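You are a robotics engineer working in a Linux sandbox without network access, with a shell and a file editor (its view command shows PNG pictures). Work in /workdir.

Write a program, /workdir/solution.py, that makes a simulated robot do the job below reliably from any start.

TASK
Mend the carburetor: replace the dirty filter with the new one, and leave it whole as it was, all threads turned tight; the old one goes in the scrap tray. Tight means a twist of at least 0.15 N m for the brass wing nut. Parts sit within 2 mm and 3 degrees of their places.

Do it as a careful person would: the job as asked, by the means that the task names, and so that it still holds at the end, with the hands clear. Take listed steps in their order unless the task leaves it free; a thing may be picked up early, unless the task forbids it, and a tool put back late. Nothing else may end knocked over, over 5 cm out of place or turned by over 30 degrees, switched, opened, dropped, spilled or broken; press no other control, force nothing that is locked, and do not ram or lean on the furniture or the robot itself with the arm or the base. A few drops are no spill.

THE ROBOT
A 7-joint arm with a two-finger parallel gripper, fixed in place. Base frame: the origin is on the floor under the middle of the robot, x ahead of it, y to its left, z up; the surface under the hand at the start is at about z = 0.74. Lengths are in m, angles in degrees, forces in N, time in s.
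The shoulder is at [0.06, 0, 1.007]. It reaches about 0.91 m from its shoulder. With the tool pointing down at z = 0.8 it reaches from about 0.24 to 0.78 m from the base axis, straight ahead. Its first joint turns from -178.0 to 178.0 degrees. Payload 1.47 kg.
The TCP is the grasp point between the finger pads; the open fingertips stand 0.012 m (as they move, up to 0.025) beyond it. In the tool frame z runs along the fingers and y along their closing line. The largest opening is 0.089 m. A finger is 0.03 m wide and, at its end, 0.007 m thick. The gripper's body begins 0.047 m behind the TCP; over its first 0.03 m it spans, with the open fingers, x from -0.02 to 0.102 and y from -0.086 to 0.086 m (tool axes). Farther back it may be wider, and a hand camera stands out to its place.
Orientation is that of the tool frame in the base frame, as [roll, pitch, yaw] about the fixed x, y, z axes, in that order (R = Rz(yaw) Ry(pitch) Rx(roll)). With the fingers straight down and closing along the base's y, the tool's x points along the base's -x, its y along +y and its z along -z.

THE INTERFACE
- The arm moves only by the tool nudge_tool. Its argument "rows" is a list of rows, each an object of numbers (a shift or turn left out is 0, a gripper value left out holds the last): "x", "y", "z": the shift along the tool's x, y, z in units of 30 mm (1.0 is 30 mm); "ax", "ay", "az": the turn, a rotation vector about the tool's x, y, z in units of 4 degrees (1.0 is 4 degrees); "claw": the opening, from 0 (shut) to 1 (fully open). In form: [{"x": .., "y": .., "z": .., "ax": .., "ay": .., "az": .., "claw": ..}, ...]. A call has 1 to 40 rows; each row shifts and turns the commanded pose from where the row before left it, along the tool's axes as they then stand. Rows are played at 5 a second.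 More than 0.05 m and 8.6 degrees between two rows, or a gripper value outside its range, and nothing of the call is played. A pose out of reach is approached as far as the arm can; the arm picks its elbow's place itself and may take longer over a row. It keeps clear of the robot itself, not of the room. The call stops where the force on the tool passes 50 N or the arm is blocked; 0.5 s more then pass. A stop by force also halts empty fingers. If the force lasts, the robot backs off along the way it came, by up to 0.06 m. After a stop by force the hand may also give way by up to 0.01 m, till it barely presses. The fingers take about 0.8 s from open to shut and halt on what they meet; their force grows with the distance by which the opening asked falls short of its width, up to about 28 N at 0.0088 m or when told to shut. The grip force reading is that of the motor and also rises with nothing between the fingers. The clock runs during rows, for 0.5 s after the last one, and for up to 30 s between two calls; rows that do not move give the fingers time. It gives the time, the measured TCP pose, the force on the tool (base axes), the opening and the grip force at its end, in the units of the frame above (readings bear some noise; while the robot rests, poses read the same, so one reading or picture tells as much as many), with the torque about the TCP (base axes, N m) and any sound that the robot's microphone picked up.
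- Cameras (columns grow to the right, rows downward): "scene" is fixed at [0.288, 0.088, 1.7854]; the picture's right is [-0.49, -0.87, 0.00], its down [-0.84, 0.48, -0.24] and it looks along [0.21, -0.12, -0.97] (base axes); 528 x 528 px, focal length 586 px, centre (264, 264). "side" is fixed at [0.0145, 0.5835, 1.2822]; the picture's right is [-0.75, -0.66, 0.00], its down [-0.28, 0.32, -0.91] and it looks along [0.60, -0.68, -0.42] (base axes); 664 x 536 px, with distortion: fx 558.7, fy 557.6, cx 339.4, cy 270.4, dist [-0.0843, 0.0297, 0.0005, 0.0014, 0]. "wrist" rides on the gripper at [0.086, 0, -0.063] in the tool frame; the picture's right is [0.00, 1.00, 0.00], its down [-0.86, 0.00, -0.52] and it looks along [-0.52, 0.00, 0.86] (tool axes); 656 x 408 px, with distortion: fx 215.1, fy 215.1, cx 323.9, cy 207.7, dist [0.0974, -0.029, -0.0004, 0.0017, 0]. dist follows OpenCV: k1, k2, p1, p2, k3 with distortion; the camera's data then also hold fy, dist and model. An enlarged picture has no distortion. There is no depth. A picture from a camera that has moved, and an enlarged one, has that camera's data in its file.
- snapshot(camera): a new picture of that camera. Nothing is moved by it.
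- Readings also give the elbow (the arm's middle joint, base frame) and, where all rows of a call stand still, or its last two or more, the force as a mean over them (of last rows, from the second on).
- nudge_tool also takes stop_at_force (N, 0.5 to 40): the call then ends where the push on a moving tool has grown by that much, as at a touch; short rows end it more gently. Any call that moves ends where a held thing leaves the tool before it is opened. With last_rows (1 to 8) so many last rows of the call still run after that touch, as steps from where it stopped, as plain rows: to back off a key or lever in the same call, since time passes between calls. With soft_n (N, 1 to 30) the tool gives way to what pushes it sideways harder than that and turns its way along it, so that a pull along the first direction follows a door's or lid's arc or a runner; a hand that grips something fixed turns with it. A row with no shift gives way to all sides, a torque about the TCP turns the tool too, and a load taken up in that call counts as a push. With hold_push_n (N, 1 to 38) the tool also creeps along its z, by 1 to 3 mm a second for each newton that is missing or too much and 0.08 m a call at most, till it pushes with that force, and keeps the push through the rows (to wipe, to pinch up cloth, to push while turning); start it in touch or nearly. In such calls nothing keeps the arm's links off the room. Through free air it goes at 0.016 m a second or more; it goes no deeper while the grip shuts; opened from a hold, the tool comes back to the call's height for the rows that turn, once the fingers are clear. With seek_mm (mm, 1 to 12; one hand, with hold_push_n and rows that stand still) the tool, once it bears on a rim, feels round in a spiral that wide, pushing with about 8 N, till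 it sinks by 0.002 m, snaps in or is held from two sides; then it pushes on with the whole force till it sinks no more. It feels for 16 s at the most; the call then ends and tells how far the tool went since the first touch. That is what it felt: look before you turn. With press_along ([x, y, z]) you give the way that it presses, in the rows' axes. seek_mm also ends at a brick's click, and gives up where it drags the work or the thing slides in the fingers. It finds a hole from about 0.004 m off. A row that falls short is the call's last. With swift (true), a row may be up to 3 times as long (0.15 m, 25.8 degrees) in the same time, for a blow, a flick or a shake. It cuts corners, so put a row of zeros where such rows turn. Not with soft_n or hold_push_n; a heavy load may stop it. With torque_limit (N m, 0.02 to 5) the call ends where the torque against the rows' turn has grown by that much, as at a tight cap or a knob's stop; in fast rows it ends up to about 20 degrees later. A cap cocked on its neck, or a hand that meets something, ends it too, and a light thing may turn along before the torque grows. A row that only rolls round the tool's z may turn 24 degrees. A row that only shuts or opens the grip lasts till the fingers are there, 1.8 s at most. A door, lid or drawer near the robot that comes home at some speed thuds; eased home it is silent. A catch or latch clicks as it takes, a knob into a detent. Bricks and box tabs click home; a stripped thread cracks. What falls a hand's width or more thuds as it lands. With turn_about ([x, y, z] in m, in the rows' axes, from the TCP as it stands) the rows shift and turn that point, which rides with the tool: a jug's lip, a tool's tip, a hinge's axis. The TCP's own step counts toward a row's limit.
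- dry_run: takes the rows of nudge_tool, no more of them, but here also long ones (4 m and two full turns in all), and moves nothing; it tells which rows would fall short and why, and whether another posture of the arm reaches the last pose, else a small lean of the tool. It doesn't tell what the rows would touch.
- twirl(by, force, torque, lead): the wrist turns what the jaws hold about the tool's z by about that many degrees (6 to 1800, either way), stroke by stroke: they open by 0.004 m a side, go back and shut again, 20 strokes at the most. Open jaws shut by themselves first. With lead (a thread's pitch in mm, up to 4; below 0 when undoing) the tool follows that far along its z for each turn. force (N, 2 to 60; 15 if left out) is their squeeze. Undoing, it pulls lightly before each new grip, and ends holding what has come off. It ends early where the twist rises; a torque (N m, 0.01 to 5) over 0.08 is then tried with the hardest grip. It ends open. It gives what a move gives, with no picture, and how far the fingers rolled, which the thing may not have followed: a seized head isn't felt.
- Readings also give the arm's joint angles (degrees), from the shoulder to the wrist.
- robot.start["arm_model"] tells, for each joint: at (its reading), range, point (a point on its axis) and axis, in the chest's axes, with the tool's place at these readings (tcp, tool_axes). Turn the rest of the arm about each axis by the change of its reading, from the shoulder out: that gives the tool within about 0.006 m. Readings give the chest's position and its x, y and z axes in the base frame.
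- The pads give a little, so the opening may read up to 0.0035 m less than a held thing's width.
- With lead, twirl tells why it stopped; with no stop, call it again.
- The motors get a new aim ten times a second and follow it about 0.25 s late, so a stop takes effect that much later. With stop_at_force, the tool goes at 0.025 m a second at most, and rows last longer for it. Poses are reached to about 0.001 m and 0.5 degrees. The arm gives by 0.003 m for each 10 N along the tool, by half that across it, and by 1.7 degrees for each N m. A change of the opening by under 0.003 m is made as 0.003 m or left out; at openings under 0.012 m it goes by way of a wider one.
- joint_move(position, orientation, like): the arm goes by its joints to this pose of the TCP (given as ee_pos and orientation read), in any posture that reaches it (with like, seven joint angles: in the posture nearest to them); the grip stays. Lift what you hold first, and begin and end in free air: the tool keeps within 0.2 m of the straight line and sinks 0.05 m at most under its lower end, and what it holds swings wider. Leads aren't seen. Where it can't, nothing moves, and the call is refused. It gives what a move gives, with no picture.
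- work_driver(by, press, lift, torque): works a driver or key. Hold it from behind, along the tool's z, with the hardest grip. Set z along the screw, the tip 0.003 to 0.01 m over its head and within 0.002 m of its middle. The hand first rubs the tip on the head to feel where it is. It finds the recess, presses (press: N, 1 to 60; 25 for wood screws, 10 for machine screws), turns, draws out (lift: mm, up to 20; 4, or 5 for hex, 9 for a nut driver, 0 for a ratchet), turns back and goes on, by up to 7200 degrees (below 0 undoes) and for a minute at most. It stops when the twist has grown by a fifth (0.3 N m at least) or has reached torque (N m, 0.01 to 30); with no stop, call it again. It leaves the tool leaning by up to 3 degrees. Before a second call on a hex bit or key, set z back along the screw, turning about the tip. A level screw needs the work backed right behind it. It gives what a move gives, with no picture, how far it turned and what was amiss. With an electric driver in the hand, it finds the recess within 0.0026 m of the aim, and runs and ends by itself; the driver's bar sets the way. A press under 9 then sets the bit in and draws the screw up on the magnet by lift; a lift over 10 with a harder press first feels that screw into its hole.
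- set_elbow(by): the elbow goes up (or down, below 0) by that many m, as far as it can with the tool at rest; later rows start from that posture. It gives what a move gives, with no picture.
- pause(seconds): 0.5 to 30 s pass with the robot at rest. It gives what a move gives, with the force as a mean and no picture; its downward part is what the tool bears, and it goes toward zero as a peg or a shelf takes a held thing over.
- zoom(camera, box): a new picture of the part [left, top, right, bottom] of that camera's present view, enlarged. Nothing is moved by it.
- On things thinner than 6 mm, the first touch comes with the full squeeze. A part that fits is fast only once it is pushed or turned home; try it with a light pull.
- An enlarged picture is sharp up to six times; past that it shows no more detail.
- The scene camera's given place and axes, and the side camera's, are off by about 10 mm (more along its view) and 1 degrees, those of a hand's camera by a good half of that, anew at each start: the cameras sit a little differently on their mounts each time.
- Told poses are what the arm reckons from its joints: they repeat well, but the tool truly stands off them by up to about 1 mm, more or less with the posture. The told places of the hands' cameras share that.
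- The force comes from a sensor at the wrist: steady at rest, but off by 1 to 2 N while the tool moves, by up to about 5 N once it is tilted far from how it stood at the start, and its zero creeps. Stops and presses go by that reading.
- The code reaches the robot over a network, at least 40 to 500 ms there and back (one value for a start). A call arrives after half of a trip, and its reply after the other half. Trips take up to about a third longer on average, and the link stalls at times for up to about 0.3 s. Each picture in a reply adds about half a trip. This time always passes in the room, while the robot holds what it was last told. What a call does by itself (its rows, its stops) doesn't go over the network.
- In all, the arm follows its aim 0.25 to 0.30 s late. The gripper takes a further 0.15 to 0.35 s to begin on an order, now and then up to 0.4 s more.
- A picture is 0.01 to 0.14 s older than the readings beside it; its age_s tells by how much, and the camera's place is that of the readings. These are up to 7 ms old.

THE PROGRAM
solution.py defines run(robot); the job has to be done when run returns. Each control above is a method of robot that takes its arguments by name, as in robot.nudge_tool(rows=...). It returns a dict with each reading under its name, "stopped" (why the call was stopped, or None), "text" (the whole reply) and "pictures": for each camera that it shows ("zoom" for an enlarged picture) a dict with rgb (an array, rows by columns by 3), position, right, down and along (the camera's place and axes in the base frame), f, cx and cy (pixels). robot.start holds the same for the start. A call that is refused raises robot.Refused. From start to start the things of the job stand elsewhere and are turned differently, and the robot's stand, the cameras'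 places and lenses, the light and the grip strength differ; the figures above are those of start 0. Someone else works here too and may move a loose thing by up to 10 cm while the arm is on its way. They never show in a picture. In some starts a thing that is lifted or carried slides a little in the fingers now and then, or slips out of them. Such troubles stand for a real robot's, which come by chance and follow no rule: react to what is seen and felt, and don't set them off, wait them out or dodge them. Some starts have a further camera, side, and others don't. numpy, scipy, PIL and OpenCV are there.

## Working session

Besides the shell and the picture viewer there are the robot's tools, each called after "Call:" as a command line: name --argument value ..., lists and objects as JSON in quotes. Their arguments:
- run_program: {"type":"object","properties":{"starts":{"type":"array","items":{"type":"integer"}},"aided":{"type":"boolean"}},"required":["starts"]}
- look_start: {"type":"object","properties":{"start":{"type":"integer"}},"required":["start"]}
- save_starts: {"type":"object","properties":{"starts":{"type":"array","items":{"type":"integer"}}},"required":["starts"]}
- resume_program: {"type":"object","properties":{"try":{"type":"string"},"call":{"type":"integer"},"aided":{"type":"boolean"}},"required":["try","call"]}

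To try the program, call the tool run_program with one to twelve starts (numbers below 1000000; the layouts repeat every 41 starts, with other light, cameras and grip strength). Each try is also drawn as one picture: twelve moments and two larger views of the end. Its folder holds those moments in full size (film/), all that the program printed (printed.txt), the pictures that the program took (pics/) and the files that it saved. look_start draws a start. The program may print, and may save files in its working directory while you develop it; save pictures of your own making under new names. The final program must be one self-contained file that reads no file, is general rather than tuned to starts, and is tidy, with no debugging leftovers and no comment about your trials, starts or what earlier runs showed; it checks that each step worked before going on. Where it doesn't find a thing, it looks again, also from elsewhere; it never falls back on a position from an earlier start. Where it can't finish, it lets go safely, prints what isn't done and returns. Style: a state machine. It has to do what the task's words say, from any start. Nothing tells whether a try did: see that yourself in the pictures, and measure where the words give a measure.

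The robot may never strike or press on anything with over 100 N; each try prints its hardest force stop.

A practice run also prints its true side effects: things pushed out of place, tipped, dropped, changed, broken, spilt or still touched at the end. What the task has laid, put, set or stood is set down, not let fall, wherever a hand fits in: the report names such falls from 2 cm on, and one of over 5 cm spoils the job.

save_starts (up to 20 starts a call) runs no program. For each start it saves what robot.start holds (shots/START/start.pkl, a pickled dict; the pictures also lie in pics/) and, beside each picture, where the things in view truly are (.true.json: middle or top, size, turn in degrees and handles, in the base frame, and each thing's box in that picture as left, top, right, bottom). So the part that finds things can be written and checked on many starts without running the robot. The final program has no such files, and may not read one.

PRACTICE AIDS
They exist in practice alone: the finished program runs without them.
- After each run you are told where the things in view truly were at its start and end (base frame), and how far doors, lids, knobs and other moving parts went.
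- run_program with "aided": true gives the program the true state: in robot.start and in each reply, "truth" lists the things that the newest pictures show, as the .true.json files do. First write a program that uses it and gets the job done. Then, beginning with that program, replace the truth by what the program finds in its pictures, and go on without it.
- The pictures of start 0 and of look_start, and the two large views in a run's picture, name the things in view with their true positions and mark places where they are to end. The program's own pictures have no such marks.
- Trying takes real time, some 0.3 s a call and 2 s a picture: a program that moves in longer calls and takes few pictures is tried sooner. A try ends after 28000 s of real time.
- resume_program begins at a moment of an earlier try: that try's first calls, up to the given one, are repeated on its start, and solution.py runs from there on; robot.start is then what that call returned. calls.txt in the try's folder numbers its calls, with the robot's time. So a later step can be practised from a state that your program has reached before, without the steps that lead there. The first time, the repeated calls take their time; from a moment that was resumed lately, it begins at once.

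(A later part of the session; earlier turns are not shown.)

```bash
cd /workdir; cat src/00_head.py src/35_bench.py src/45_handler.py
```

```text
"""Replace the air filter of a carburetor with one arm and its wrist camera.

A state machine takes the wing nut, the cover and the dirty filter off, puts the
new filter in and builds the air cleaner up again. Parts are located by fitting
their outlines to pictures, on the bench as well as in the hand.
Lengths are in metres, angles in degrees and forces in newtons.
"""
import copy
from collections import Counter, namedtuple
from functools import lru_cache
from itertools import product

import cv2
import numpy as np
from scipy.optimize import least_squares
from scipy.spatial.transform import Rotation

UP = np.array([0.0, 0.0, 1.0])


class Setback(Exception):
    """A step did not work; it may be tried again after a new look."""


# --------------------------------------------------------------------- bench

class Bench:
    """What stands where. `seat` is the fitted cover's pose, `parts` the last known poses."""

    CELL, SPAN = 0.004, 0.7
    WALL = 0.6  # the hand stays within this distance of the carburetor

    def __init__(self, seat):
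        self.seat = seat
        self.height = seat.p[2] - COVER_ABOVE_BENCH
        self.parts = {COVER: seat, DIRTY: seat.shifted(UP * FILTER_SEAT), NUT: seat.shifted(UP * NUT_SEAT)}
        self.tray = None
        cells = grid(self.SPAN, self.CELL) + at_height(seat.p, self.height)
        self.cells = cells.reshape(int(np.sqrt(len(cells))), -1, 3)
        self.room = np.zeros(self.cells.shape[:2], np.float32)
        self.card = np.ones(self.cells.shape[:2], np.float32)

    def plan(self, view, colour, above=0.0):
        """Where the colour shows, as a map of the plane that lies `above` the bench."""
        points = self.cells + UP * above
        return view.sample(view.mask(colour), view.project(points)) * view.shows(points)

    def lookup(self, chart, points):
        index = np.round((points - self.cells[0, 0])[..., :2] / self.CELL).astype(int)
        index = np.clip(index, 0, len(chart) - 1)
        return chart[index[..., 1], index[..., 0]]

    def chart(self, view):
        """Map the bare bench, and the instruction card that leans back behind the job."""
        def depth(mask):
            return cv2.distanceTransform(mask.astype(np.uint8), cv2.DIST_L2, 5) * self.CELL

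        bare = (self.plan(view, "bench") > 0.5).astype(np.uint8)
        self.room = depth(cv2.morphologyEx(bare, cv2.MORPH_CLOSE, np.ones((3, 3))))
        rays = self.cells - view.camera.p
        at_cover = view.camera.p + rays * (self.seat.p[2] - view.camera.p[2]) / rays[..., 2:]
        white = ((self.plan(view, "white") > 0.5) & (self.off_axis(at_cover) > 0.085)
                 & (self.off_axis(self.cells) < 0.55)).astype(np.uint8)
        white = cv2.morphologyEx(white, cv2.MORPH_OPEN, np.ones((3, 3)))
        card = np.zeros_like(white)
        for outline in cv2.findContours(white, cv2.RETR_EXTERNAL, cv2.CHAIN_APPROX_SIMPLE)[0]:
            if cv2.contourArea(outline) * self.CELL ** 2 > 0.012:
                cv2.fillConvexPoly(card, cv2.convexHull(outline), 1)
        self.card = np.minimum(depth(1 - card), 1) - depth(card)

    def find_tray(self, view):
        """Fit a square to the tray's blue; true if there is one. What is hidden counts as neither."""
        blue, bare = self.plan(view, "blue", TRAY_RIM), self.plan(view, "bench", TRAY_RIM)
        around = grid(1.7 * TRAY_HALF, self.CELL)
        best, tray = 0.15, None
        for yaw in range(0, 90, 2):
            outward = np.abs(around @ turn(UP, yaw)).max(1).reshape(int(np.sqrt(len(around))), -1) - TRAY_HALF
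            inside = np.clip(0.5 - outward / self.CELL, 0, 1)
            border = (outward < 0.025) - inside
            score = (cv2.filter2D(blue - bare, -1, inside) - cv2.filter2D(blue, -1, 2 * border)) / inside.sum()
            if self.tray:
                score -= 0.1 * np.linalg.norm(self.cells - self.tray.p, axis=-1)
                score -= 0.0003 * abs(wrap(yaw - bearing(self.tray.R[:, 0]), 90))
            if score.max() > best:
                best, tray = score.max(), Pose(self.cells.reshape(-1, 3)[score.argmax()], turn(UP, yaw))
        self.tray = tray or self.tray
        return tray is not None

    def off_axis(self, points):
        return np.linalg.norm(flat(points - self.seat.p), axis=-1)

    def in_bounds(self, points):
        """Whether the points are near the job, where no wall or card is in the hand's way."""
        return (self.off_axis(points) < self.WALL - 0.06) & (self.lookup(self.card, points) > -0.005)

    def drawn_in(self, point):
        """The nearest place over which the arm can stand and look without coming near a wall."""
        return point - unit(flat(point - self.seat.p)) * max(0, self.off_axis(point) - self.WALL + 0.2)

    def outside_tray(self, points):
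        """How far the points lie outside the tray's rim, seen from above."""
        if self.tray is None:
            return np.ones(np.shape(points)[:-1])
        return np.abs(self.tray.inverse().apply(points)[..., :2]).max(-1) - TRAY_HALF

    def floor(self, points):
        return self.height + TRAY_FLOOR * (self.outside_tray(points) < 0)

    def distance(self, points, skip=None):
        """Roughly how far each point is from the things on the bench, leaving one part out."""
        rise = points[..., 2] - self.height
        gaps = [CARBURETOR.distance(points - self.seat.p), self.WALL - self.off_axis(points),
                np.maximum(np.abs(self.outside_tray(points) + 0.003) - 0.003, rise - TRAY_RIM),
                np.maximum(self.lookup(self.card, points) + 0.3 * rise, rise - CARD_HEIGHT)]
        gaps += [part.distance(pose.inverse().apply(points))
                 for part, pose in self.parts.items() if part is not skip]
        return np.min(gaps, 0)

    def clearance(self, tool, width, skip=None):
        """The least gap round the hand; its fingers may come close to `skip` and to what that lies on."""
        fingers, body = (tool.apply(points) for points in hand_points(round(width, 3)))
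        if skip in self.parts:
            fingers[:, 2] = np.maximum(fingers[:, 2], self.parts[skip].apply(skip.corners)[:, 2].min() + 0.005)
        return min(self.distance(fingers, skip).min() + 0.005, self.distance(body).min(),
                   body[:, 2].min() - self.height)

    def hit(self, eye, ray, skip):
        """Where a ray first meets a thing or the floor."""
        points = eye + ray * np.arange(0.03, 1.2, 0.001)[:, None]
        met = (self.distance(points, skip) < 0) | (points[:, 2] < self.floor(points))
        return points[met.argmax() if met.any() else -1]

    def supported(self, nut, eye):
        """One picture leaves the nut's distance vague: slide it along the ray to the stud or floor."""
        points = nut.p + unit(nut.apply(NUT.MIDDLE) - eye) * np.arange(-0.008, 0.008, 0.0002)[:, None]
        rise = points[:, 2] - self.seat.p[2]
        on_stud = self.off_axis(points) + (rise < NUT_SEAT - 0.002) + (rise > STUD_TOP + 0.002) + (nut.tilt > 12)
        on_floor = np.abs(points[:, 2] + (NUT.corners @ nut.R[2]).min() - self.floor(points))
        for misfit in (on_stud, on_floor):
            if misfit.min() < 0.002:
                return Pose(points[misfit.argmin()], nut.R)
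        return nut

    def propped(self, part, eye):
        """Poses in which the part leans against the carburetor; of the thin cover, those that face `eye`."""
        poses, ground = [], at_height(self.seat.p, self.height)
        for R in [turn([0, 1, 0], tilt) @ side for tilt in range(34, 91, 7) for side in part.sides]:
            pose = part.resting(R, ground)
            middle = pose.apply(np.linspace(part.corners, part.corners * [-1, -1, 1], 15).reshape(-1, 3))
            away = next(d for d in np.arange(0.06, 0.3, 0.003)
                        if CARBURETOR.distance(middle + [d, 0, 0] - self.seat.p).min() > 0)
            pose = Pose(ground).inverse() @ pose.shifted([away, 0, 0])
            poses += [Pose(ground, turn(UP, angle)) @ pose for angle in range(0, 360, 10)]
        return [pose for pose in poses
                if part is not COVER or (not pose.edge_on(eye) and flat(pose.p - ground) @ (eye - pose.p) > 0)]

    def spots(self, part):
        """Free places to put a part, best first: roomy, and not far from the carburetor."""
        cells = self.cells[::5, ::5].reshape(-1, 3)
        room = np.minimum(self.lookup(self.room, cells), self.outside_tray(cells))
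        for other, pose in self.parts.items():
            if other is not part:
                room = np.minimum(room, np.linalg.norm(flat(cells - pose.p), axis=1) - 0.075)
        room -= np.abs(part.corners[:, 0]).max()
        span = np.linalg.norm(flat(cells - SHOULDER), axis=1)
        usable = (room > 0.01) & (self.off_axis(cells) > (0.22 if part is NUT else 0.175)) & (span > 0.28) & (span < 0.62)
        merit = np.minimum(room, 0.09 if part is NUT else 0.04) - 0.4 * self.off_axis(cells)
        return cells[usable][np.argsort(-merit[usable])]

    def rule_out(self, spot):
        self.room = np.minimum(self.room, np.linalg.norm(flat(self.cells - spot), axis=-1) - 0.05)

    def inside_carburetor(self, pose):
        return self.off_axis(pose.p) < 0.06 and pose.p[2] < self.seat.p[2] - 0.014

    def stands_free(self, part):
        """Whether the part stands upright on the bare bench."""
        corners = self.parts[part].apply(part.corners)
        return (self.parts[part].tilt < (10 if part is NUT else 4) and corners[:, 2].min() < self.height + 0.006
                and self.outside_tray(corners).min() > -0.004 and self.off_axis(corners).min() > 0.075)

    def lies_in_tray(self, part):
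        corners = self.parts[part].apply(part.corners)
        return (self.parts[part].tilt < 4 and corners[:, 2].min() < self.height + TRAY_FLOOR + 0.006
                and self.outside_tray(corners).max() < 0.004)

    def nut_on_stud(self):
        middle = self.parts[NUT].apply(NUT.MIDDLE)
        return self.off_axis(middle) < 0.004 and middle[2] > self.seat.p[2] + NUT_SEAT

    def sits(self, part, height, play, sideways=0.0022, tilt=2):
        """Whether the part is on the carburetor's axis, within `play` of `height` above the seat."""
        pose = self.parts[part]
        return (self.off_axis(pose.p) < sideways and pose.tilt < tilt
                and abs(pose.p[2] - self.seat.p[2] - height) < play)


# ------------------------------------------------------------------ handling

class Handler:
    """Finds, picks and puts parts.

    `grip` is the held part's pose in the tool frame; in a `makeshift` grip it is only a guess.
    """

    HOVER = 0.06

    def __init__(self, arm, bench):
        self.arm, self.bench = arm, bench
        self.held, self.grip, self.makeshift = None, None, False
        self.lost_at, self.misses, self.hunts = bench.seat.p, 0, 0
        self.failed_grips = []

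    # Moving about

    def raised(self, tool):
        """The pose, lifted until the hand and what it holds can pass over the carburetor."""
        points = list(hand_points(round(self.arm.width, 3)))
        if self.held:
            points.append(self.grip.apply(self.held.corners))
        lowest = tool.apply(np.vstack(points))[:, 2].min()
        return within_reach(tool.shifted(UP * max(0, self.bench.seat.p[2] + 0.047 - lowest)))

    def route(self, target):
        start = self.arm.aim
        if start.near(at_level(target, start), 0.02, 12):
            return [target]
        way = [self.raised(start)]
        way += [self.raised(plumbed(end)) for end in (start, target) if lean_of(end) > 35]
        return way + [self.raised(target), target]

    def travel(self, target):
        *above, target = self.route(target)
        for pose in above:
            self.arm.move(pose)
            self.arm.square_up()
        self.arm.move(target, 0.02 if target.p[2] < self.arm.aim.p[2] - 0.005 else 0.03)

    def best(self, options, hover, skip=None):
        """Of the grips, the cheapest one that the hand can get to with room to spare."""
        ranked = []
        for option in options:
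            tool, above = option.tool, hover(option.tool)
            wrist = wrist_angle(tool)
            if in_reach(tool) and in_reach(above) and abs(wrist) < 155 and lean_of(tool) < 76:
                effort = (abs(wrist) + abs(wrist - wrist_angle(self.arm.aim))) / 500
                ranked.append((option.cost + effort + lean_of(tool) / 60, option, above))
        ranked.sort(key=lambda entry: entry[0])
        chosen, least = None, np.inf
        for cost, option, above in ranked:
            if cost > least:
                break
            way = [option.tool, above] + line(above, self.raised(above), 0.04)
            gap = min(self.bench.clearance(pose, option.opening, skip) for pose in way)
            cost += 50 * max(0, 0.025 - gap)
            if gap > 0.006 and cost < least and (lean_of(above) < 35 or self.arm.can_follow(self.route(above))):
                chosen, least = option, cost
        if chosen is None:
            raise Setback("there is no room for the hand")
        return chosen

    # Finding

    def look_down_on(self, point, height):
        point = self.bench.drawn_in(point)
        self.travel(self.arm.vantage(point, height, azimuth(point)))

    def close_up(self, part, pose):
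        """Bring the camera near the part, with a clear line of sight."""
        bench, point = self.bench, pose.p
        if part is not NUT and pose.steep:
            outward = flat(point - bench.seat.p) * (1 if bench.off_axis(point) < 0.3 else -1)
            facing = unit(flat(pose.axis)) * np.sign(pose.axis @ outward)
            return self.look_down_on(point + 0.15 * facing - 0.03 * level(azimuth(point)), 0.3)
        for height in np.arange(0.08 if part is NUT else 0.12, 0.3, 0.04):
            for side in np.roll([0, -60, 60, -120, 120], -self.misses):
                tool = within_reach(hand_down(point + UP * height, azimuth(point) + side))
                sight = np.linspace(point + UP * 0.015, tool.apply(self.arm.eye.p), 30)
                way = [tool] + line(tool, self.raised(tool), 0.04)
                if (bench.distance(sight, part).min() > 0.003
                        and min(bench.clearance(step, self.arm.width) for step in way) > 0.015):
                    return self.travel(tool)
        return self.look_down_on(point, 0.4)

    def sight(self, part, guess):
        """The part's pose, if a picture from here shows it about where it is guessed."""
        if part is NUT:
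            return self.sight_nut(self.arm.look(guess.apply(NUT.MIDDLE), 0.032), guess)
        view = self.arm.look(guess.p, 0.095)
        fits = [search(part, [(guess @ Pose(R=side)).shifted(UP * dz) for dz in (0, -0.006, 0.006)],
                       view, 0.02, 0.002, [0.006] * 3 + [0.1] * 3) for side in part.sides]
        pose, support = max(fits, key=lambda found: found[1])
        return pose if support > part.sure and self.credible(part, pose, view) else None

    def credible(self, part, pose, view):
        return shows_colour(part, pose, view) and not self.bench.inside_carburetor(pose)

    def sight_nut(self, view, guess):
        """One picture may fit several poses: the guess, and those in which the nut would stay, are preferred."""
        bench = self.bench
        end_on = abs(guess.axis @ unit(guess.p - view.camera.p)) > 0.96
        groups, patch = [([guess], 0.2 if end_on else 0.08, 0.05)], np.zeros(view.size[::-1], bool)
        if np.linalg.norm(guess.p - bench.seat.p) < 0.04:
            groups.append(([Pose(bench.seat.p + UP * height, turn(UP, yaw)) for yaw in range(0, 180, 4)
                            for height in np.linspace(NUT_SEAT, STUD_TOP, 4)], 0.08, 0.05))
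        spots = brass_spots(view, np.linalg.norm(guess.p - view.camera.p))
        if spots:
            centre, patch = max(spots, key=lambda spot: spot[1].sum())
            stable, leaning = nut_poses(view, centre, patch, bench.hit(view.camera.p, view.ray(centre), NUT)[2])
            groups += [(stable, 0.05, 0.05), (leaning, 0, 0.2)]
        best, most = None, 0
        for guesses, bonus, lean in groups:
            pose, support = search(NUT, guesses, view, 0.0015, 0.0005, [0.003] * 3 + [lean, lean, 0.1], keep=4)
            if support > NUT.sure and (support > 0.5 or overlap(pose, view, patch) > 0.4) and support + bonus > most:
                best, most = bench.supported(pose, view.camera.p), support + bonus
        return best

    def leads(self, part, spot):
        """Likely poses of the part round `spot`, from a picture taken high above it."""
        bench = self.bench
        if part is NUT:
            view = self.arm.look(spot, 0.22)
            points = [bench.hit(view.camera.p, view.ray(centre), NUT)
                      for centre, _ in brass_spots(view, view.camera.p[2] - bench.height)]
            points = [p for p in points if bench.in_bounds(p) and not any(
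                other.distance(pose.inverse().apply(p)) < 0.002 and p[2] < pose.p[2] - 0.003
                for other, pose in bench.parts.items() if other in (NEW, DIRTY))]
            yield from map(Pose, sorted(points, key=lambda p: np.linalg.norm(p - spot))[:3])
            return
        ground, top = at_height(spot, bench.height), bench.seat.p + UP * FILTER_SEAT * (part is not COVER)
        leans = [turn(level(a), tilt) for tilt in (14, 26, 37, 47, 57, 68, 79, 90)
                 for a in np.linspace(0, 360, 8 + tilt // 5, False)]

        def free(points):
            return bench.in_bounds(points) & (bench.distance(points, part) > 0.004)

        def found(view, guesses, reach, allowed=None, keep=5):
            pose, support = search(part, guesses, view, reach, 0.005, [0.015] * 3 + [0.2] * 3, allowed, keep)
            return [pose] if support > part.sure and self.credible(part, pose, view) else []

        wide, near = self.arm.look(), self.arm.look(bench.seat.p - UP * 0.08, 0.17)
        yield from found(wide, [part.resting(side, ground + UP * 0.002) for side in part.sides], 0.4, free)
        yield from found(near, [Pose(top + UP * dz, R) for dz in (0, 0.012, 0.024) for R in part.sides + leans[:23]], 0.06)
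        yield from found(near, bench.propped(part, near.camera.p), 0.015, keep=20)
        leaning = [part.resting(R @ side, ground) for R in leans for side in part.sides]
        yield from found(wide, [pose for pose in leaning if part is not COVER or not pose.edge_on(wide.camera.p)],
                         0.2, free)

    def locate(self, part):
        """Find the part: close to where it was last, else from places all round the job."""
        bench, aim = self.bench, self.arm.aim
        last = bench.parts.get(part)
        pose = None
        if last:
            above = np.linalg.norm(flat(aim.p - last.p)) < 0.07 and 0.03 < aim.p[2] - last.p[2] < 0.15
            if not above or lean_of(aim) > 25 or last.steep:
                self.close_up(part, last)
            pose = self.sight(part, last)
        bench.parts[part] = pose or self.hunt(part, last.p if last else self.lost_at)
        return bench.parts[part]

    def hunt(self, part, first):
        bench = self.bench
        bench.parts.pop(part, None)
        first = at_height(first, bench.height)
        ahead, spread = azimuth(bench.seat.p) + (0, 20, -20)[self.hunts % 3], (1, 1.4, 0.6, 1.4)[self.hunts % 4]
        around = [at_height(bench.seat.p, bench.height) + spread * radius * level(ahead + angle)
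                  for radius, angle in ((0.22, 180), (0.25, 100), (0.25, -100), (0.12, 40), (0.12, -40))]
        for spot in [first] + sorted(around, key=lambda p: np.linalg.norm(p - first)):
            self.look_down_on(spot, 0.42)
            self.arm.open(FULL_OPENING)
            for lead in self.leads(part, spot):
                self.close_up(part, lead)
                pose = self.sight(part, lead)
                self.misses = 0 if pose else self.misses + 1
                if pose:
                    return pose
        self.hunts += 1
        raise Setback(f"the {part.name} is nowhere to be seen")

    # Taking and putting

    def empty(self):
        self.arm.rest()
        return self.arm.width < (0.0015 if self.makeshift else 0.005)

    def holds_well(self):
        """Whether the held part can be fitted from this grip."""
        return not self.makeshift and (self.held is not NUT or (lean_of(self.grip) < 8 and self.arm.width < 0.02))

    def line_of_sight(self):
        """The way from the camera to the held nut, in the tool frame. Along it a picture tells little."""
        return unit(self.grip.apply(NUT.MIDDLE) - (self.arm.eye @ self.arm.mount).p)

    def gauge_nut(self, point, heading):
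        """Feel how far the held nut stands out of the fingers by touching down on `point`."""
        gap, ray = self.lower(point, heading, 0, 0.012), self.line_of_sight()
        self.grip = self.grip.shifted(ray * gap / ray[2])
        self.arm.move(self.arm.aim.shifted(UP * 0.032))

    def measure_grip(self):
        """See where the held part sits in the fingers now; a poor picture changes nothing."""
        part, arm = self.held, self.arm
        if self.empty():
            raise Setback(f"the {part.name} is not in the hand")
        if self.makeshift:
            return
        expected = arm.pose @ self.grip
        if part is NUT:
            view = arm.look(expected.apply(NUT.MIDDLE) + arm.pose.axis * 0.002, 0.024)
            guesses = [Pose(expected.p + arm.pose.axis * slide, turn(arm.pose.axis, spin) @ expected.R)
                       for slide in (0, 0.004, 0.008) for spin in range(-15, 16, 5)]
            pose, support = search(part, guesses, view, 0.006, 0.0005, [0.002] * 3 + [0.05, 0.05, 0.1],
                                   lambda points: np.abs(arm.pose.inverse().apply(points)[:, 1]) < 0.0015, 8)
        else:
            view = arm.look(expected.p, 0.085) if part is COVER else arm.look()
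            guesses = [expected.shifted(arm.pose.axis * slide) for slide in np.arange(-0.009, 0.025, 0.003)]
            pose, support = search(part, guesses, view, 0.012, 0.0012, [0.004] * 3 + [0.05] * 3)
        if support < part.sure:
            return
        grip = arm.pose.inverse() @ pose
        if part is NUT:
            moved, ray = grip.p - self.grip.p, self.line_of_sight()
            if np.linalg.norm(np.cross(moved, ray)) < 0.0012:
                grip = grip.shifted(-ray * (moved @ ray))
        self.grip = Pose(grip.p, swing(grip.axis, -UP) @ grip.R) if lean_of(grip) < 2 else grip

    def hover_over(self, part):
        """Choose a grip and bring the open hand in front of it, looking again until the two agree."""
        arm, bench = self.arm, self.bench
        pose, fresh = bench.parts.get(part) or self.locate(part), False

        def at_hand(option):
            return fresh and arm.aim.near(backed(option.tool, self.HOVER), 0.01, 17)

        def rated(option):
            failures = sum(option.tool.near(tool, 0.012, 20) for tool in self.failed_grips)
            return option._replace(cost=option.cost - 0.7 * at_hand(option) + 2 * failures)

        for looks in range(5):
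            if pose.tilt < (8 if part is NUT else 2.5):
                pose = Pose(pose.p, swing(pose.axis, UP) @ pose.R)
            grips = nut_grips(pose) if part is NUT else ring_grips(part, pose)
            if part is not NUT and pose.tilt > 20:
                grips = [*grips, *rim_grips(part, pose)]
            grip = self.best(map(rated, grips), lambda tool: backed(tool, self.HOVER), part)
            if at_hand(grip):
                return grip
            arm.open(grip.opening)
            self.travel(backed(grip.tool, self.HOVER))
            if part is not NUT and pose.edge_on(arm.aim.apply(arm.eye.p)):
                return grip
            before, pose, fresh = pose, self.sight(part, pose), True
            if pose is None:
                self.failed_grips.append(grip.tool)
                pose, fresh = self.hunt(part, grip.tool.p), False
            elif looks > 1 and pose.near(before, 0.003, 10):
                return grip
            bench.parts[part] = pose
        raise Setback(f"the {part.name} does not stay where it was seen")

    def pick(self, part):
        arm, bench = self.arm, self.bench
        grip = self.hover_over(part)
        if part is NUT and bench.nut_on_stud():
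            raise Setback("the wing nut is on its stud")
        self.failed_grips.append(grip.tool)
        if abs(arm.width - grip.opening) > 0.003:
            arm.open(grip.opening)
        arm.move(backed(grip.tool, self.HOVER))
        arm.settle()
        to_floor = part is NUT and bench.parts[NUT].tilt > 20
        touched = arm.feel(grip.tool.axis * (self.HOVER - 0.008), 5, 0.004)
        touched = touched or arm.feel(grip.tool.axis * (0.008 + 0.003 * to_floor), 3, 0.001)
        if touched:
            if (grip.tool.p - arm.pose.p) @ grip.tool.axis > 0.004:
                raise Setback(f"the fingers met something on the way to the {part.name}")
            arm.move(backed(arm.aim, 0.0008))
        arm.open(0)
        if not grip.rough and abs(arm.width - grip.width) > 0.006:
            raise Setback(f"the fingers missed the {part.name}")
        self.take(part, grip.rough)
        self.failed_grips.clear()

    def take(self, part, rough=None):
        """Count the part as held and lift it clear."""
        arm, bench = self.arm, self.bench
        pose = bench.parts.pop(part)
        self.held, self.grip, self.makeshift = part, rough or arm.pose.inverse() @ pose, bool(rough)
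        self.measure_grip()
        start, shifts = arm.aim, [UP * 0.03]
        covered = 0.085 + np.abs(part.corners[:, 0]).max() - bench.off_axis(pose.p)
        if rough or part is NUT:
            shifts = [-start.axis * (0.03 if lean_of(start) < 5 else self.HOVER)]
        elif covered > 0 and pose.p[2] < bench.seat.p[2] - 0.06:
            shifts = [UP * 0.005, unit(flat(pose.p - bench.seat.p)) * covered] + shifts
        for shift in shifts:
            if arm.feel(shift, 18, 0.004):
                arm.feel(start.p - arm.aim.p, 8)
                self.release()
                raise Setback(f"the {part.name} is stuck")

    def holding_at(self, point, heading, slack=0):
        """The tool pose that stands the held part on `point`, upright within `slack` degrees."""
        R = hand_down(point, heading).R
        axis = R @ self.grip.axis
        about = np.cross(axis if lean_of(self.grip) < 150 else R[:, 0], UP)
        R = turn(about, max(0, angle_between(axis, UP) - slack)) @ R
        return self.held.resting(R @ self.grip.R, point) @ self.grip.inverse()

    def choose_stance(self, points, rise):
        """Where, with which heading and how nearly upright the held part can be put."""
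        askew = lean_of(self.grip)
        slacks = (0,) if askew < 10 else (0, 10, 20, 30, 45, 60, 90) if askew < 135 else (140,)
        stances = {}
        for rank, point in enumerate(points):
            for heading in range(0, 360, 15):
                for slack in slacks:
                    cost = 0.1 * rank + slack / 20 + (slack > 30) * 3
                    option = Grip(self.holding_at(point, heading, slack), self.arm.width + 0.02, None, cost)
                    stances[option] = point, heading, slack
        return stances[self.best(stances, lambda tool: tool.shifted(UP * rise))]

    def lower(self, point, heading, slack, rise):
        """Bring the held part down on `point` until it touches; how far above it that is."""
        arm = self.arm
        self.travel(self.holding_at(point + UP * rise, heading, slack))
        if lean_of(arm.aim) < 35:
            arm.settle()
            self.measure_grip()
            arm.move(self.holding_at(point + UP * rise, heading, slack))
            arm.settle()
        touched = rise > 0.012 and arm.feel(UP * (0.012 - rise), 4, 0.004)
        if not (touched or arm.feel(UP * (-0.05 if self.makeshift else -0.022), 3, 0.001)):
            raise Setback(f"the {self.held.name} meets nothing where it is to stand")
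        return (arm.pose @ self.grip).apply(self.held.corners)[:, 2].min() - point[2]

    def release(self):
        arm = self.arm
        if self.held:
            self.bench.parts[self.held] = arm.pose @ self.grip
        self.held = None
        arm.open(arm.width + 0.016)
        arm.feel(-arm.aim.axis * 0.025, 15, 0.005)
        arm.move(within_reach(arm.aim.shifted(UP * 0.04)))

    def park(self):
        """Stand the held part on a free place of the bench."""
        spots = self.bench.spots(self.held)
        if not len(spots):
            raise Setback("there is no free place on the bench")
        choice = spots[:1] if lean_of(self.grip) < 10 else spots[:60:10]
        point, heading, slack = self.choose_stance(choice, self.HOVER)
        if self.lower(point, heading, slack, self.HOVER) > 0.012 and not self.makeshift:
            self.bench.rule_out(point)
            raise Setback("something lies on the place that was chosen")
        self.release()

    def recover(self):
        """After a setback: note what is still held and draw the hand back; what does not come along is let go."""
        arm = self.arm
        if self.empty() and self.held:
            self.held, self.lost_at = None, (arm.pose @ self.grip).p
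        if not self.held or arm.feel(UP * 0.02, 12, 0.004):
            self.release()
        arm.rest()
        arm.aim = arm.pose
```

```bash
cd /workdir; cat src/10_geometry.py src/20_shapes.py src/25_hand.py
```

```text
# ------------------------------------------------------------------ geometry

def unit(v):
    v = np.asarray(v, float)
    return v / np.maximum(np.linalg.norm(v, axis=-1, keepdims=True), 1e-12)


def flat(v):
    return np.asarray(v, float) * [1, 1, 0]


def at_height(point, z):
    return np.array([point[0], point[1], z], float)


def level(angle):
    """The horizontal unit vector at this bearing."""
    return np.array([np.cos(np.radians(angle)), np.sin(np.radians(angle)), 0.0])


def bearing(v):
    return float(np.degrees(np.arctan2(v[1], v[0])))


def wrap(angle, period=360):
    return (angle + period / 2) % period - period / 2


def turn(axis, angle):
    return Rotation.from_rotvec(unit(axis) * np.radians(angle)).as_matrix()


def angle_between(a, b):
    return float(np.degrees(np.arccos(np.clip(unit(a) @ unit(b), -1, 1))))


def swing(a, b):
    """The shortest rotation that takes direction a to direction b."""
    axis = np.cross(a, b)
    return turn(axis, angle_between(a, b)) if np.linalg.norm(axis) > 1e-9 else np.eye(3)


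OVER = turn([1, 0, 0], 180)


class Pose:
    def __init__(self, p=(0, 0, 0), R=None):
        self.p = np.array(p, float)
        self.R = np.eye(3) if R is None else np.array(R, float)

    def __matmul__(self, other):
        return Pose(self.apply(other.p), self.R @ other.R)

    def apply(self, points):
        return np.asarray(points) @ self.R.T + self.p

    def inverse(self):
        return Pose(-self.R.T @ self.p, self.R.T)

    def shifted(self, by):
        return Pose(self.p + by, self.R)

    def twisted(self, twist):
        """Shifted and turned about its own origin by six numbers in outer axes."""
        return Pose(self.p + twist[:3], Rotation.from_rotvec(twist[3:]).as_matrix() @ self.R)

    def near(self, other, distance, angle):
        return (np.linalg.norm(self.p - other.p) < distance
                and np.degrees(Rotation.from_matrix(self.R.T @ other.R).magnitude()) < angle)

    def edge_on(self, eye):
        return abs(self.axis @ unit(eye - self.p)) < 0.3

    @property
    def steep(self):
        return 35 < self.tilt < 145

    @property
    def axis(self):
        return self.R[:, 2]

    @property
    def tilt(self):
        return angle_between(self.axis, UP)


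def at_level(pose, other):
    return Pose(at_height(pose.p, other.p[2]), pose.R)


# --------------------------------------------------------------------- parts

def circle(radius, height, count):
    return np.array([level(a) * radius + UP * height for a in np.linspace(0, 360, count, False)])


class Lathed:
    """A round part, given in millimetres about its own z axis.

    `rings` are its circular edges (radius, height), `solids` its body (inner radius,
    outer radius below, outer radius above, bottom, top), `face` a circle on its upper
    side that shows its `colour`, and `walls` are cylinders whose two contour lines
    count as edges (radius, bottom, top). `sides` are the different ways to lie flat, and
    `sure` is the share of the edges that a picture has to show.
    """

    def __init__(self, name, colour, face, rings, solids, walls=(), sides=(np.eye(3),), sure=0.38):
        self.name, self.colour, self.sides, self.sure = name, colour, list(sides), sure
        self.face = circle(*face, 12) / 1000
        self.solids = np.array(solids) / 1000
        self.walls = np.array(walls).reshape(-1, 3) / 1000
        self.points = np.vstack([circle(r, z, int(40 + 1.1 * r)) for r, z in rings]) / 1000
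        self.tangents = unit(np.cross(UP, self.points))
        self.corners = np.vstack([circle(r, z, 18) for r, z in rings]) / 1000

    def contains(self, points):
        r, z = np.hypot(points[..., 0], points[..., 1]), points[..., 2]
        inside = np.zeros(r.shape, bool)
        for inner, below, above, bottom, top in self.solids:
            outer = below + (above - below) * (z - bottom) / (top - bottom)
            inside |= (z > bottom) & (z < top) & (r < outer - 1e-4) & (r > inner + 1e-4 * np.sign(inner))
        return inside

    def distance(self, points):
        """Roughly how far the points are from the body; below zero inside it."""
        r, z = np.hypot(points[..., 0], points[..., 1]), points[..., 2]
        return np.min([np.max([r - max(below, above), (inner or -1) - r, bottom - z, z - top], 0)
                       for inner, below, above, bottom, top in self.solids], 0)

    def edges(self, eye):
        """The edge points and their tangents that can be seen from `eye`."""
        points, tangents = [self.points], [self.tangents]
        for radius, bottom, top in self.walls:
            half = np.degrees(np.arccos(min(1, radius / max(np.hypot(*eye[:2]), 1e-9))))
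            heights = np.linspace(bottom, top, 10)[1:-1, None]
            for side in (-half, half):
                points.append(level(bearing(eye) + side) * radius + UP * heights)
                tangents.append(np.tile(UP, (len(heights), 1)))
        points, tangents = np.vstack(points), np.vstack(tangents)
        depths = np.geomspace(0.0004, 0.06, 22)[:, None]
        hidden = self.contains(points[:, None] + unit(eye - points)[:, None] * depths).any(1)
        return points[~hidden], tangents[~hidden]

    def resting(self, R, point):
        """The pose, turned by R, in which the part's lowest corner is level with `point`."""
        return Pose(point - UP * (self.corners @ R[2]).min(), R)


class WingNut(Lathed):
    """The nut stands on z = 0 with its wings along x."""

    WING = np.array([(5.6, 1.4), (10.1, 2.8), (16, 8.3), (16.8, 13.8),
                     (14.2, 17), (9.9, 16.4), (5.6, 9)]) / 1000
    HALF_THICKNESS = 0.0014
    MIDDLE = UP * 0.007

    def __init__(self):
        super().__init__("wing nut", "brass", (5, 9), [(6.2, 9), (3.75, 9), (6.4, 0.2), (3.75, 0)],
                         [(3.2, 6.5, 6.5, 0, 9)], [(6.5, 0, 9)])
        points, tangents = [self.points], [self.tangents]
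        self.lumps = [np.vstack([circle(0.0065, z, 18) for z in (0, 0.009)])]
        for side in (-1, 1):
            faces = [np.array([(side * x, y, z) for x, z in self.WING])
                     for y in (-self.HALF_THICKNESS, self.HALF_THICKNESS)]
            self.lumps.append(np.vstack(faces))
            lines = [pair for face in faces for pair in zip(face, face[1:])]
            for a, b in lines + list(zip(*faces))[1:-1]:
                along = np.linspace(a, b, int(np.linalg.norm(b - a) / 0.0009) + 2)[1:-1]
                points.append(along)
                tangents.append(np.tile(unit(b - a), (len(along), 1)))
        self.points, self.tangents = np.vstack(points), np.vstack(tangents)
        self.corners = np.vstack(self.lumps)

    def contains(self, points):
        inside = np.abs(points[..., 1]) < self.HALF_THICKNESS - 1e-4
        x, z = np.abs(points[..., 0]), points[..., 2]
        for a, b in zip(self.WING, np.roll(self.WING, -1, 0)):
            way = unit(b - a)
            inside &= way[0] * (z - a[1]) - way[1] * (x - a[0]) > 1e-4
        return inside | super().contains(points)

    def distance(self, points):
        return np.linalg.norm(points - self.MIDDLE, axis=-1) - 0.02


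# The origin of the cover and of the carburetor is the middle of the fitted cover's flat
# top; a filter's is the middle of its upper face.
COVER_RINGS = [(72.65, 0), (74.85, -2.5), (74.85, -7), (24, 0), (21, 2.5), (21, 11.9), (20, 13)]
COVER_SOLIDS = [(72.3, 75, 75, -7, -2.5), (0, 75, 75, -3, -2.5), (0, 75, 72.6, -2.5, 0),
                (0, 24, 21, 0, 2.5), (0, 21, 21, 2.5, 12), (0, 21, 20, 12, 13)]
FILTER_RINGS = [(68.8, 0), (70, -1.3), (70, -4), (51.7, 0), (51, -4), (51, -45), (70, -45)]
FILTER_SOLIDS = [(51.7, 70, 68.8, -1.3, 0), (51, 70, 70, -4, -1.3), (52, 68, 68, -41, -4),
                 (51, 70, 70, -45, -41)]

NUT = WingNut()
COVER = Lathed("cover", "grey", (50, 0), COVER_RINGS + [(3.5, 13), (72.3, -7), (72.3, -3), (3.5, -3)],
               COVER_SOLIDS, sides=[np.eye(3), OVER])
DIRTY = Lathed("dirty filter", "black", (60, 0), FILTER_RINGS, FILTER_SOLIDS, sure=0.32)
NEW = Lathed("new filter", "orange", (60, 0), FILTER_RINGS, FILTER_SOLIDS)
CLEANER = Lathed("air cleaner", "grey", (50, 0), COVER_RINGS + [(6.2, 22), (3.75, 22), (2, 21.1)],
                 COVER_SOLIDS + [(3.2, 6.5, 6.5, 13, 22)])
CARBURETOR = Lathed("carburetor", "grey", (50, -48), [(75, -43)],
                    [(0, 3, 3, -48, 21), (0, 75, 75, -55, -43), (0, 55, 55, -135, -55),
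                     (0, 75, 75, -143, -133)])

COVER_ABOVE_BENCH = 0.143
FILTER_SEAT, NUT_SEAT, STUD_TOP = -0.003, 0.013, 0.021
TRAY_HALF, TRAY_RIM, TRAY_FLOOR = 0.095, 0.03, 0.004
CARD_HEIGHT = 0.28
PITCH = 0.001


# ---------------------------------------------------------------------- hand

FULL_OPENING = 0.089
SHOULDER = np.array([0.06, 0, 1.007])
FOLDED, STRETCHED = 0.2, 0.642
WRIST_LENGTH, WRIST_OFFSET = 0.247, 0.076


def hand_down(point, heading):
    """The tool pointing down, with its camera side towards `heading`."""
    return Pose(point, np.column_stack([level(heading), level(heading - 90), -UP]))


def tip_reach(width):
    """How far the fingertips stand beyond the TCP at this opening."""
    return float(np.interp(width, [0, 0.012, 0.02, 0.04, 0.06, 0.075, 0.089],
                           [0.0241, 0.025, 0.025, 0.0239, 0.0208, 0.017, 0.012]))


def finger_boxes(width):
    """Both fingers as boxes (low corner, high corner) in the tool frame."""
    tip, gap = tip_reach(width), width / 2
    boxes = []
    for side in (-1, 1):
        for inner, outer, half, back, front in ((gap, gap + 0.008, 0.011, tip - 0.008, tip),
                                                (gap, gap + 0.008, 0.015, tip - 0.02, tip - 0.008),
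                                                (gap, gap + 0.016, 0.015, tip - 0.05, tip - 0.02),
                                                (gap - 0.002, gap + 0.04, 0.02, -0.05, tip - 0.05)):
            ys = sorted((side * inner, side * outer))
            boxes.append((np.array([-half, ys[0], back]), np.array([half, ys[1], front])))
    return boxes


def box_points(boxes, spacing):
    return np.vstack([np.stack(np.meshgrid(*[np.linspace(a, b, int((b - a) / spacing) + 2)
                                             for a, b in zip(low, high)]), -1).reshape(-1, 3)
                      for low, high in boxes])


@lru_cache(maxsize=None)
def hand_points(width):
    """Points that fill the fingers, and points that fill the rest of the hand and the wrist."""
    half = 0.042 + width / 2
    housing = (-0.02, -half, -0.077), (0.02, half, -0.047)
    plug = (-0.06, -0.012, -0.12), (-0.04, 0.012, -0.08)
    stalk = (0.03, -0.012, -0.125), (0.072, 0.012, -0.075)
    camera = (0.072, -0.025, -0.1), (0.108, 0.025, -0.054)
    body = box_points([housing, plug, stalk, camera], 0.025)
    wrist = [circle(0.045 if z > -0.17 else 0.065, z, 12) for z in np.arange(-0.08, -0.31, -0.04)]
    return box_points(finger_boxes(width), 0.02), np.vstack([body, *wrist])


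def backed(tool, distance):
    return tool.shifted(-distance * tool.axis)


def lean_of(tool):
    return 180 - tool.tilt


def plumbed(tool):
    return Pose(tool.p, swing(tool.axis, -UP) @ tool.R)


def azimuth(point):
    return bearing(point - SHOULDER)


def wrist_angle(tool):
    """About where the last joint stands for this pose."""
    return wrap(azimuth(tool.p) - bearing(plumbed(tool).R[:, 0]))


def stretch(tool):
    """How far the wrist is from the shoulder in this pose."""
    away = backed(tool, WRIST_LENGTH).p - SHOULDER
    along = away @ tool.axis
    return np.hypot(along, np.linalg.norm(away - along * tool.axis) - WRIST_OFFSET)


def in_reach(tool):
    return FOLDED < stretch(tool) < STRETCHED and np.linalg.norm(flat(tool.p - SHOULDER)) > FOLDED


def within_reach(tool):
    """The pose, shifted towards the robot or away from it as far as the arm needs."""
    step = level(azimuth(tool.p)) * (0.005 if stretch(tool) < STRETCHED else -0.005)
    for _ in range(60):
        if in_reach(tool):
            break
        tool = tool.shifted(step)
    return tool


# A makeshift grip shifts the part and only serves to put it down in a better place;
# `rough` then says about where the part comes to sit in the tool frame.
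Grip = namedtuple("Grip", "tool opening width cost rough", defaults=[None])


def pinch(tip, closing, approach, width):
    """The tool pose whose fingertips, shut to `width`, stand at `tip`."""
    return Pose(tip - approach * tip_reach(width),
                np.column_stack([np.cross(closing, approach), closing, approach]))


def ring_grips(part, pose):
    """Ways to take the cover by its hub or a filter by its wall."""
    for heading in range(0, 360, 15):
        for lean in (0, -20, 20, -40, 40):
            way, cost = level(heading), abs(lean) / 20
            approach = turn(way, lean) @ -UP
            if part is COVER:
                tip = UP * (0.0025 + 0.011 * abs(np.sin(np.radians(lean))))
                yield Grip(pose @ pinch(tip, way, approach, 0.042), 0.062, 0.042, cost)
            else:
                for closing in (way, -way):
                    tool = pinch(way * 0.0605 - UP * 0.025, closing, approach, 0.0195)
                    yield Grip(pose @ tool, 0.044, 0.0195, cost)


def rim_grips(part, pose):
    """Ways to take a part that is overturned or on edge by its rim, as one takes a plate."""
    radius, middle, thickness, depth = (0.075, -0.0035, 0.007, 0.016) if part is COVER else (0.07, -0.0225, 0.045, 0.02)
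    floor = pose.apply(part.corners)[:, 2].min()
    for heading, side, skew, play in product(range(0, 360, 15), (-1, 1), (0, -20, 20, -35, 35), (0.02, 0.0067)):
        way, slant = level(heading), np.radians(abs(skew))
        rim, R = way * radius + UP * middle, turn(np.cross(UP, way), skew)
        opening = thickness * np.cos(slant) + depth * np.tan(slant) + play
        tip = rim - way * depth / 2 / np.cos(slant) - R @ way * depth / 2 * (1 - np.tan(slant) ** 2)
        tool = pose @ pinch(tip, side * R @ UP, -R @ way, opening)
        lift = max(0, floor + 0.001 - tool.apply(hand_points(round(opening, 3))[0])[:, 2].min())
        if lift < 0.0055:
            flush = pinch(rim - way * depth, side * UP, -way, thickness).inverse()
            yield Grip(tool.shifted(UP * lift), opening, None, 4 + abs(skew) / 10 - 50 * play, flush)


def nut_grips(pose):
    """Ways to take the nut across its hub or from wing tip to wing tip and, failing those, just anyhow."""
    floor = pose.apply(NUT.corners)[:, 2].min()

    def above_floor(point, closing, lean, gap, width, bite=0.004):
        """Leaning fingers go forward, so that `point` lies by `bite` within their low corner."""
        approach, slant = turn(closing, lean) @ -UP, np.radians(abs(lean))
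        depth = (point[2] - floor - gap - 0.011 * np.sin(slant)) / np.cos(slant)
        forward = np.clip((bite - depth) / np.sin(slant), 0, 0.007) if lean else 0
        return pinch(point + approach * depth + unit(flat(approach)) * forward, closing, approach, width)

    for across, height, gap, width, extra in ((1, 0.004, 0.0015, 0.0127, 0), (0, 0.015, 0.0003, 0.032, 1.5)):
        if abs(pose.R[2, across]) > 0.5 or (across and pose.tilt > 135):
            continue
        for side in (-1, 1):
            for lean in (0, -15, 15, -30, 30, -45, 45):
                tool = above_floor(pose.apply(UP * height), side * unit(flat(pose.R[:, across])), lean, gap, width)
                camera_rises = tool.R[:, 0] @ pose.axis > 0
                beyond = max(0, angle_between(-tool.axis, pose.axis) - (80 if camera_rises else 35))
                beyond *= pose.tilt < 135
                yield Grip(tool, width + 0.018, width, extra + abs(lean) / 15 + beyond / 12)
    middle = pose.apply(NUT.MIDDLE)
    for closing in map(level, range(0, 360, 15)):
        span = np.ptp(pose.apply(NUT.corners) @ closing)
        for lean, bite in product((0, -15, 15, -25, 25, 35, -45, -60), (0.004, 0.001)):
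            tool = above_floor(middle, closing, lean, 0.0005, span, bite)
            rough = tool.inverse() @ Pose(at_height(middle, floor))
            yield Grip(tool, span + 0.012, None, 9 - 500 * bite + abs(lean) / 30 + 40 * span, rough)
```

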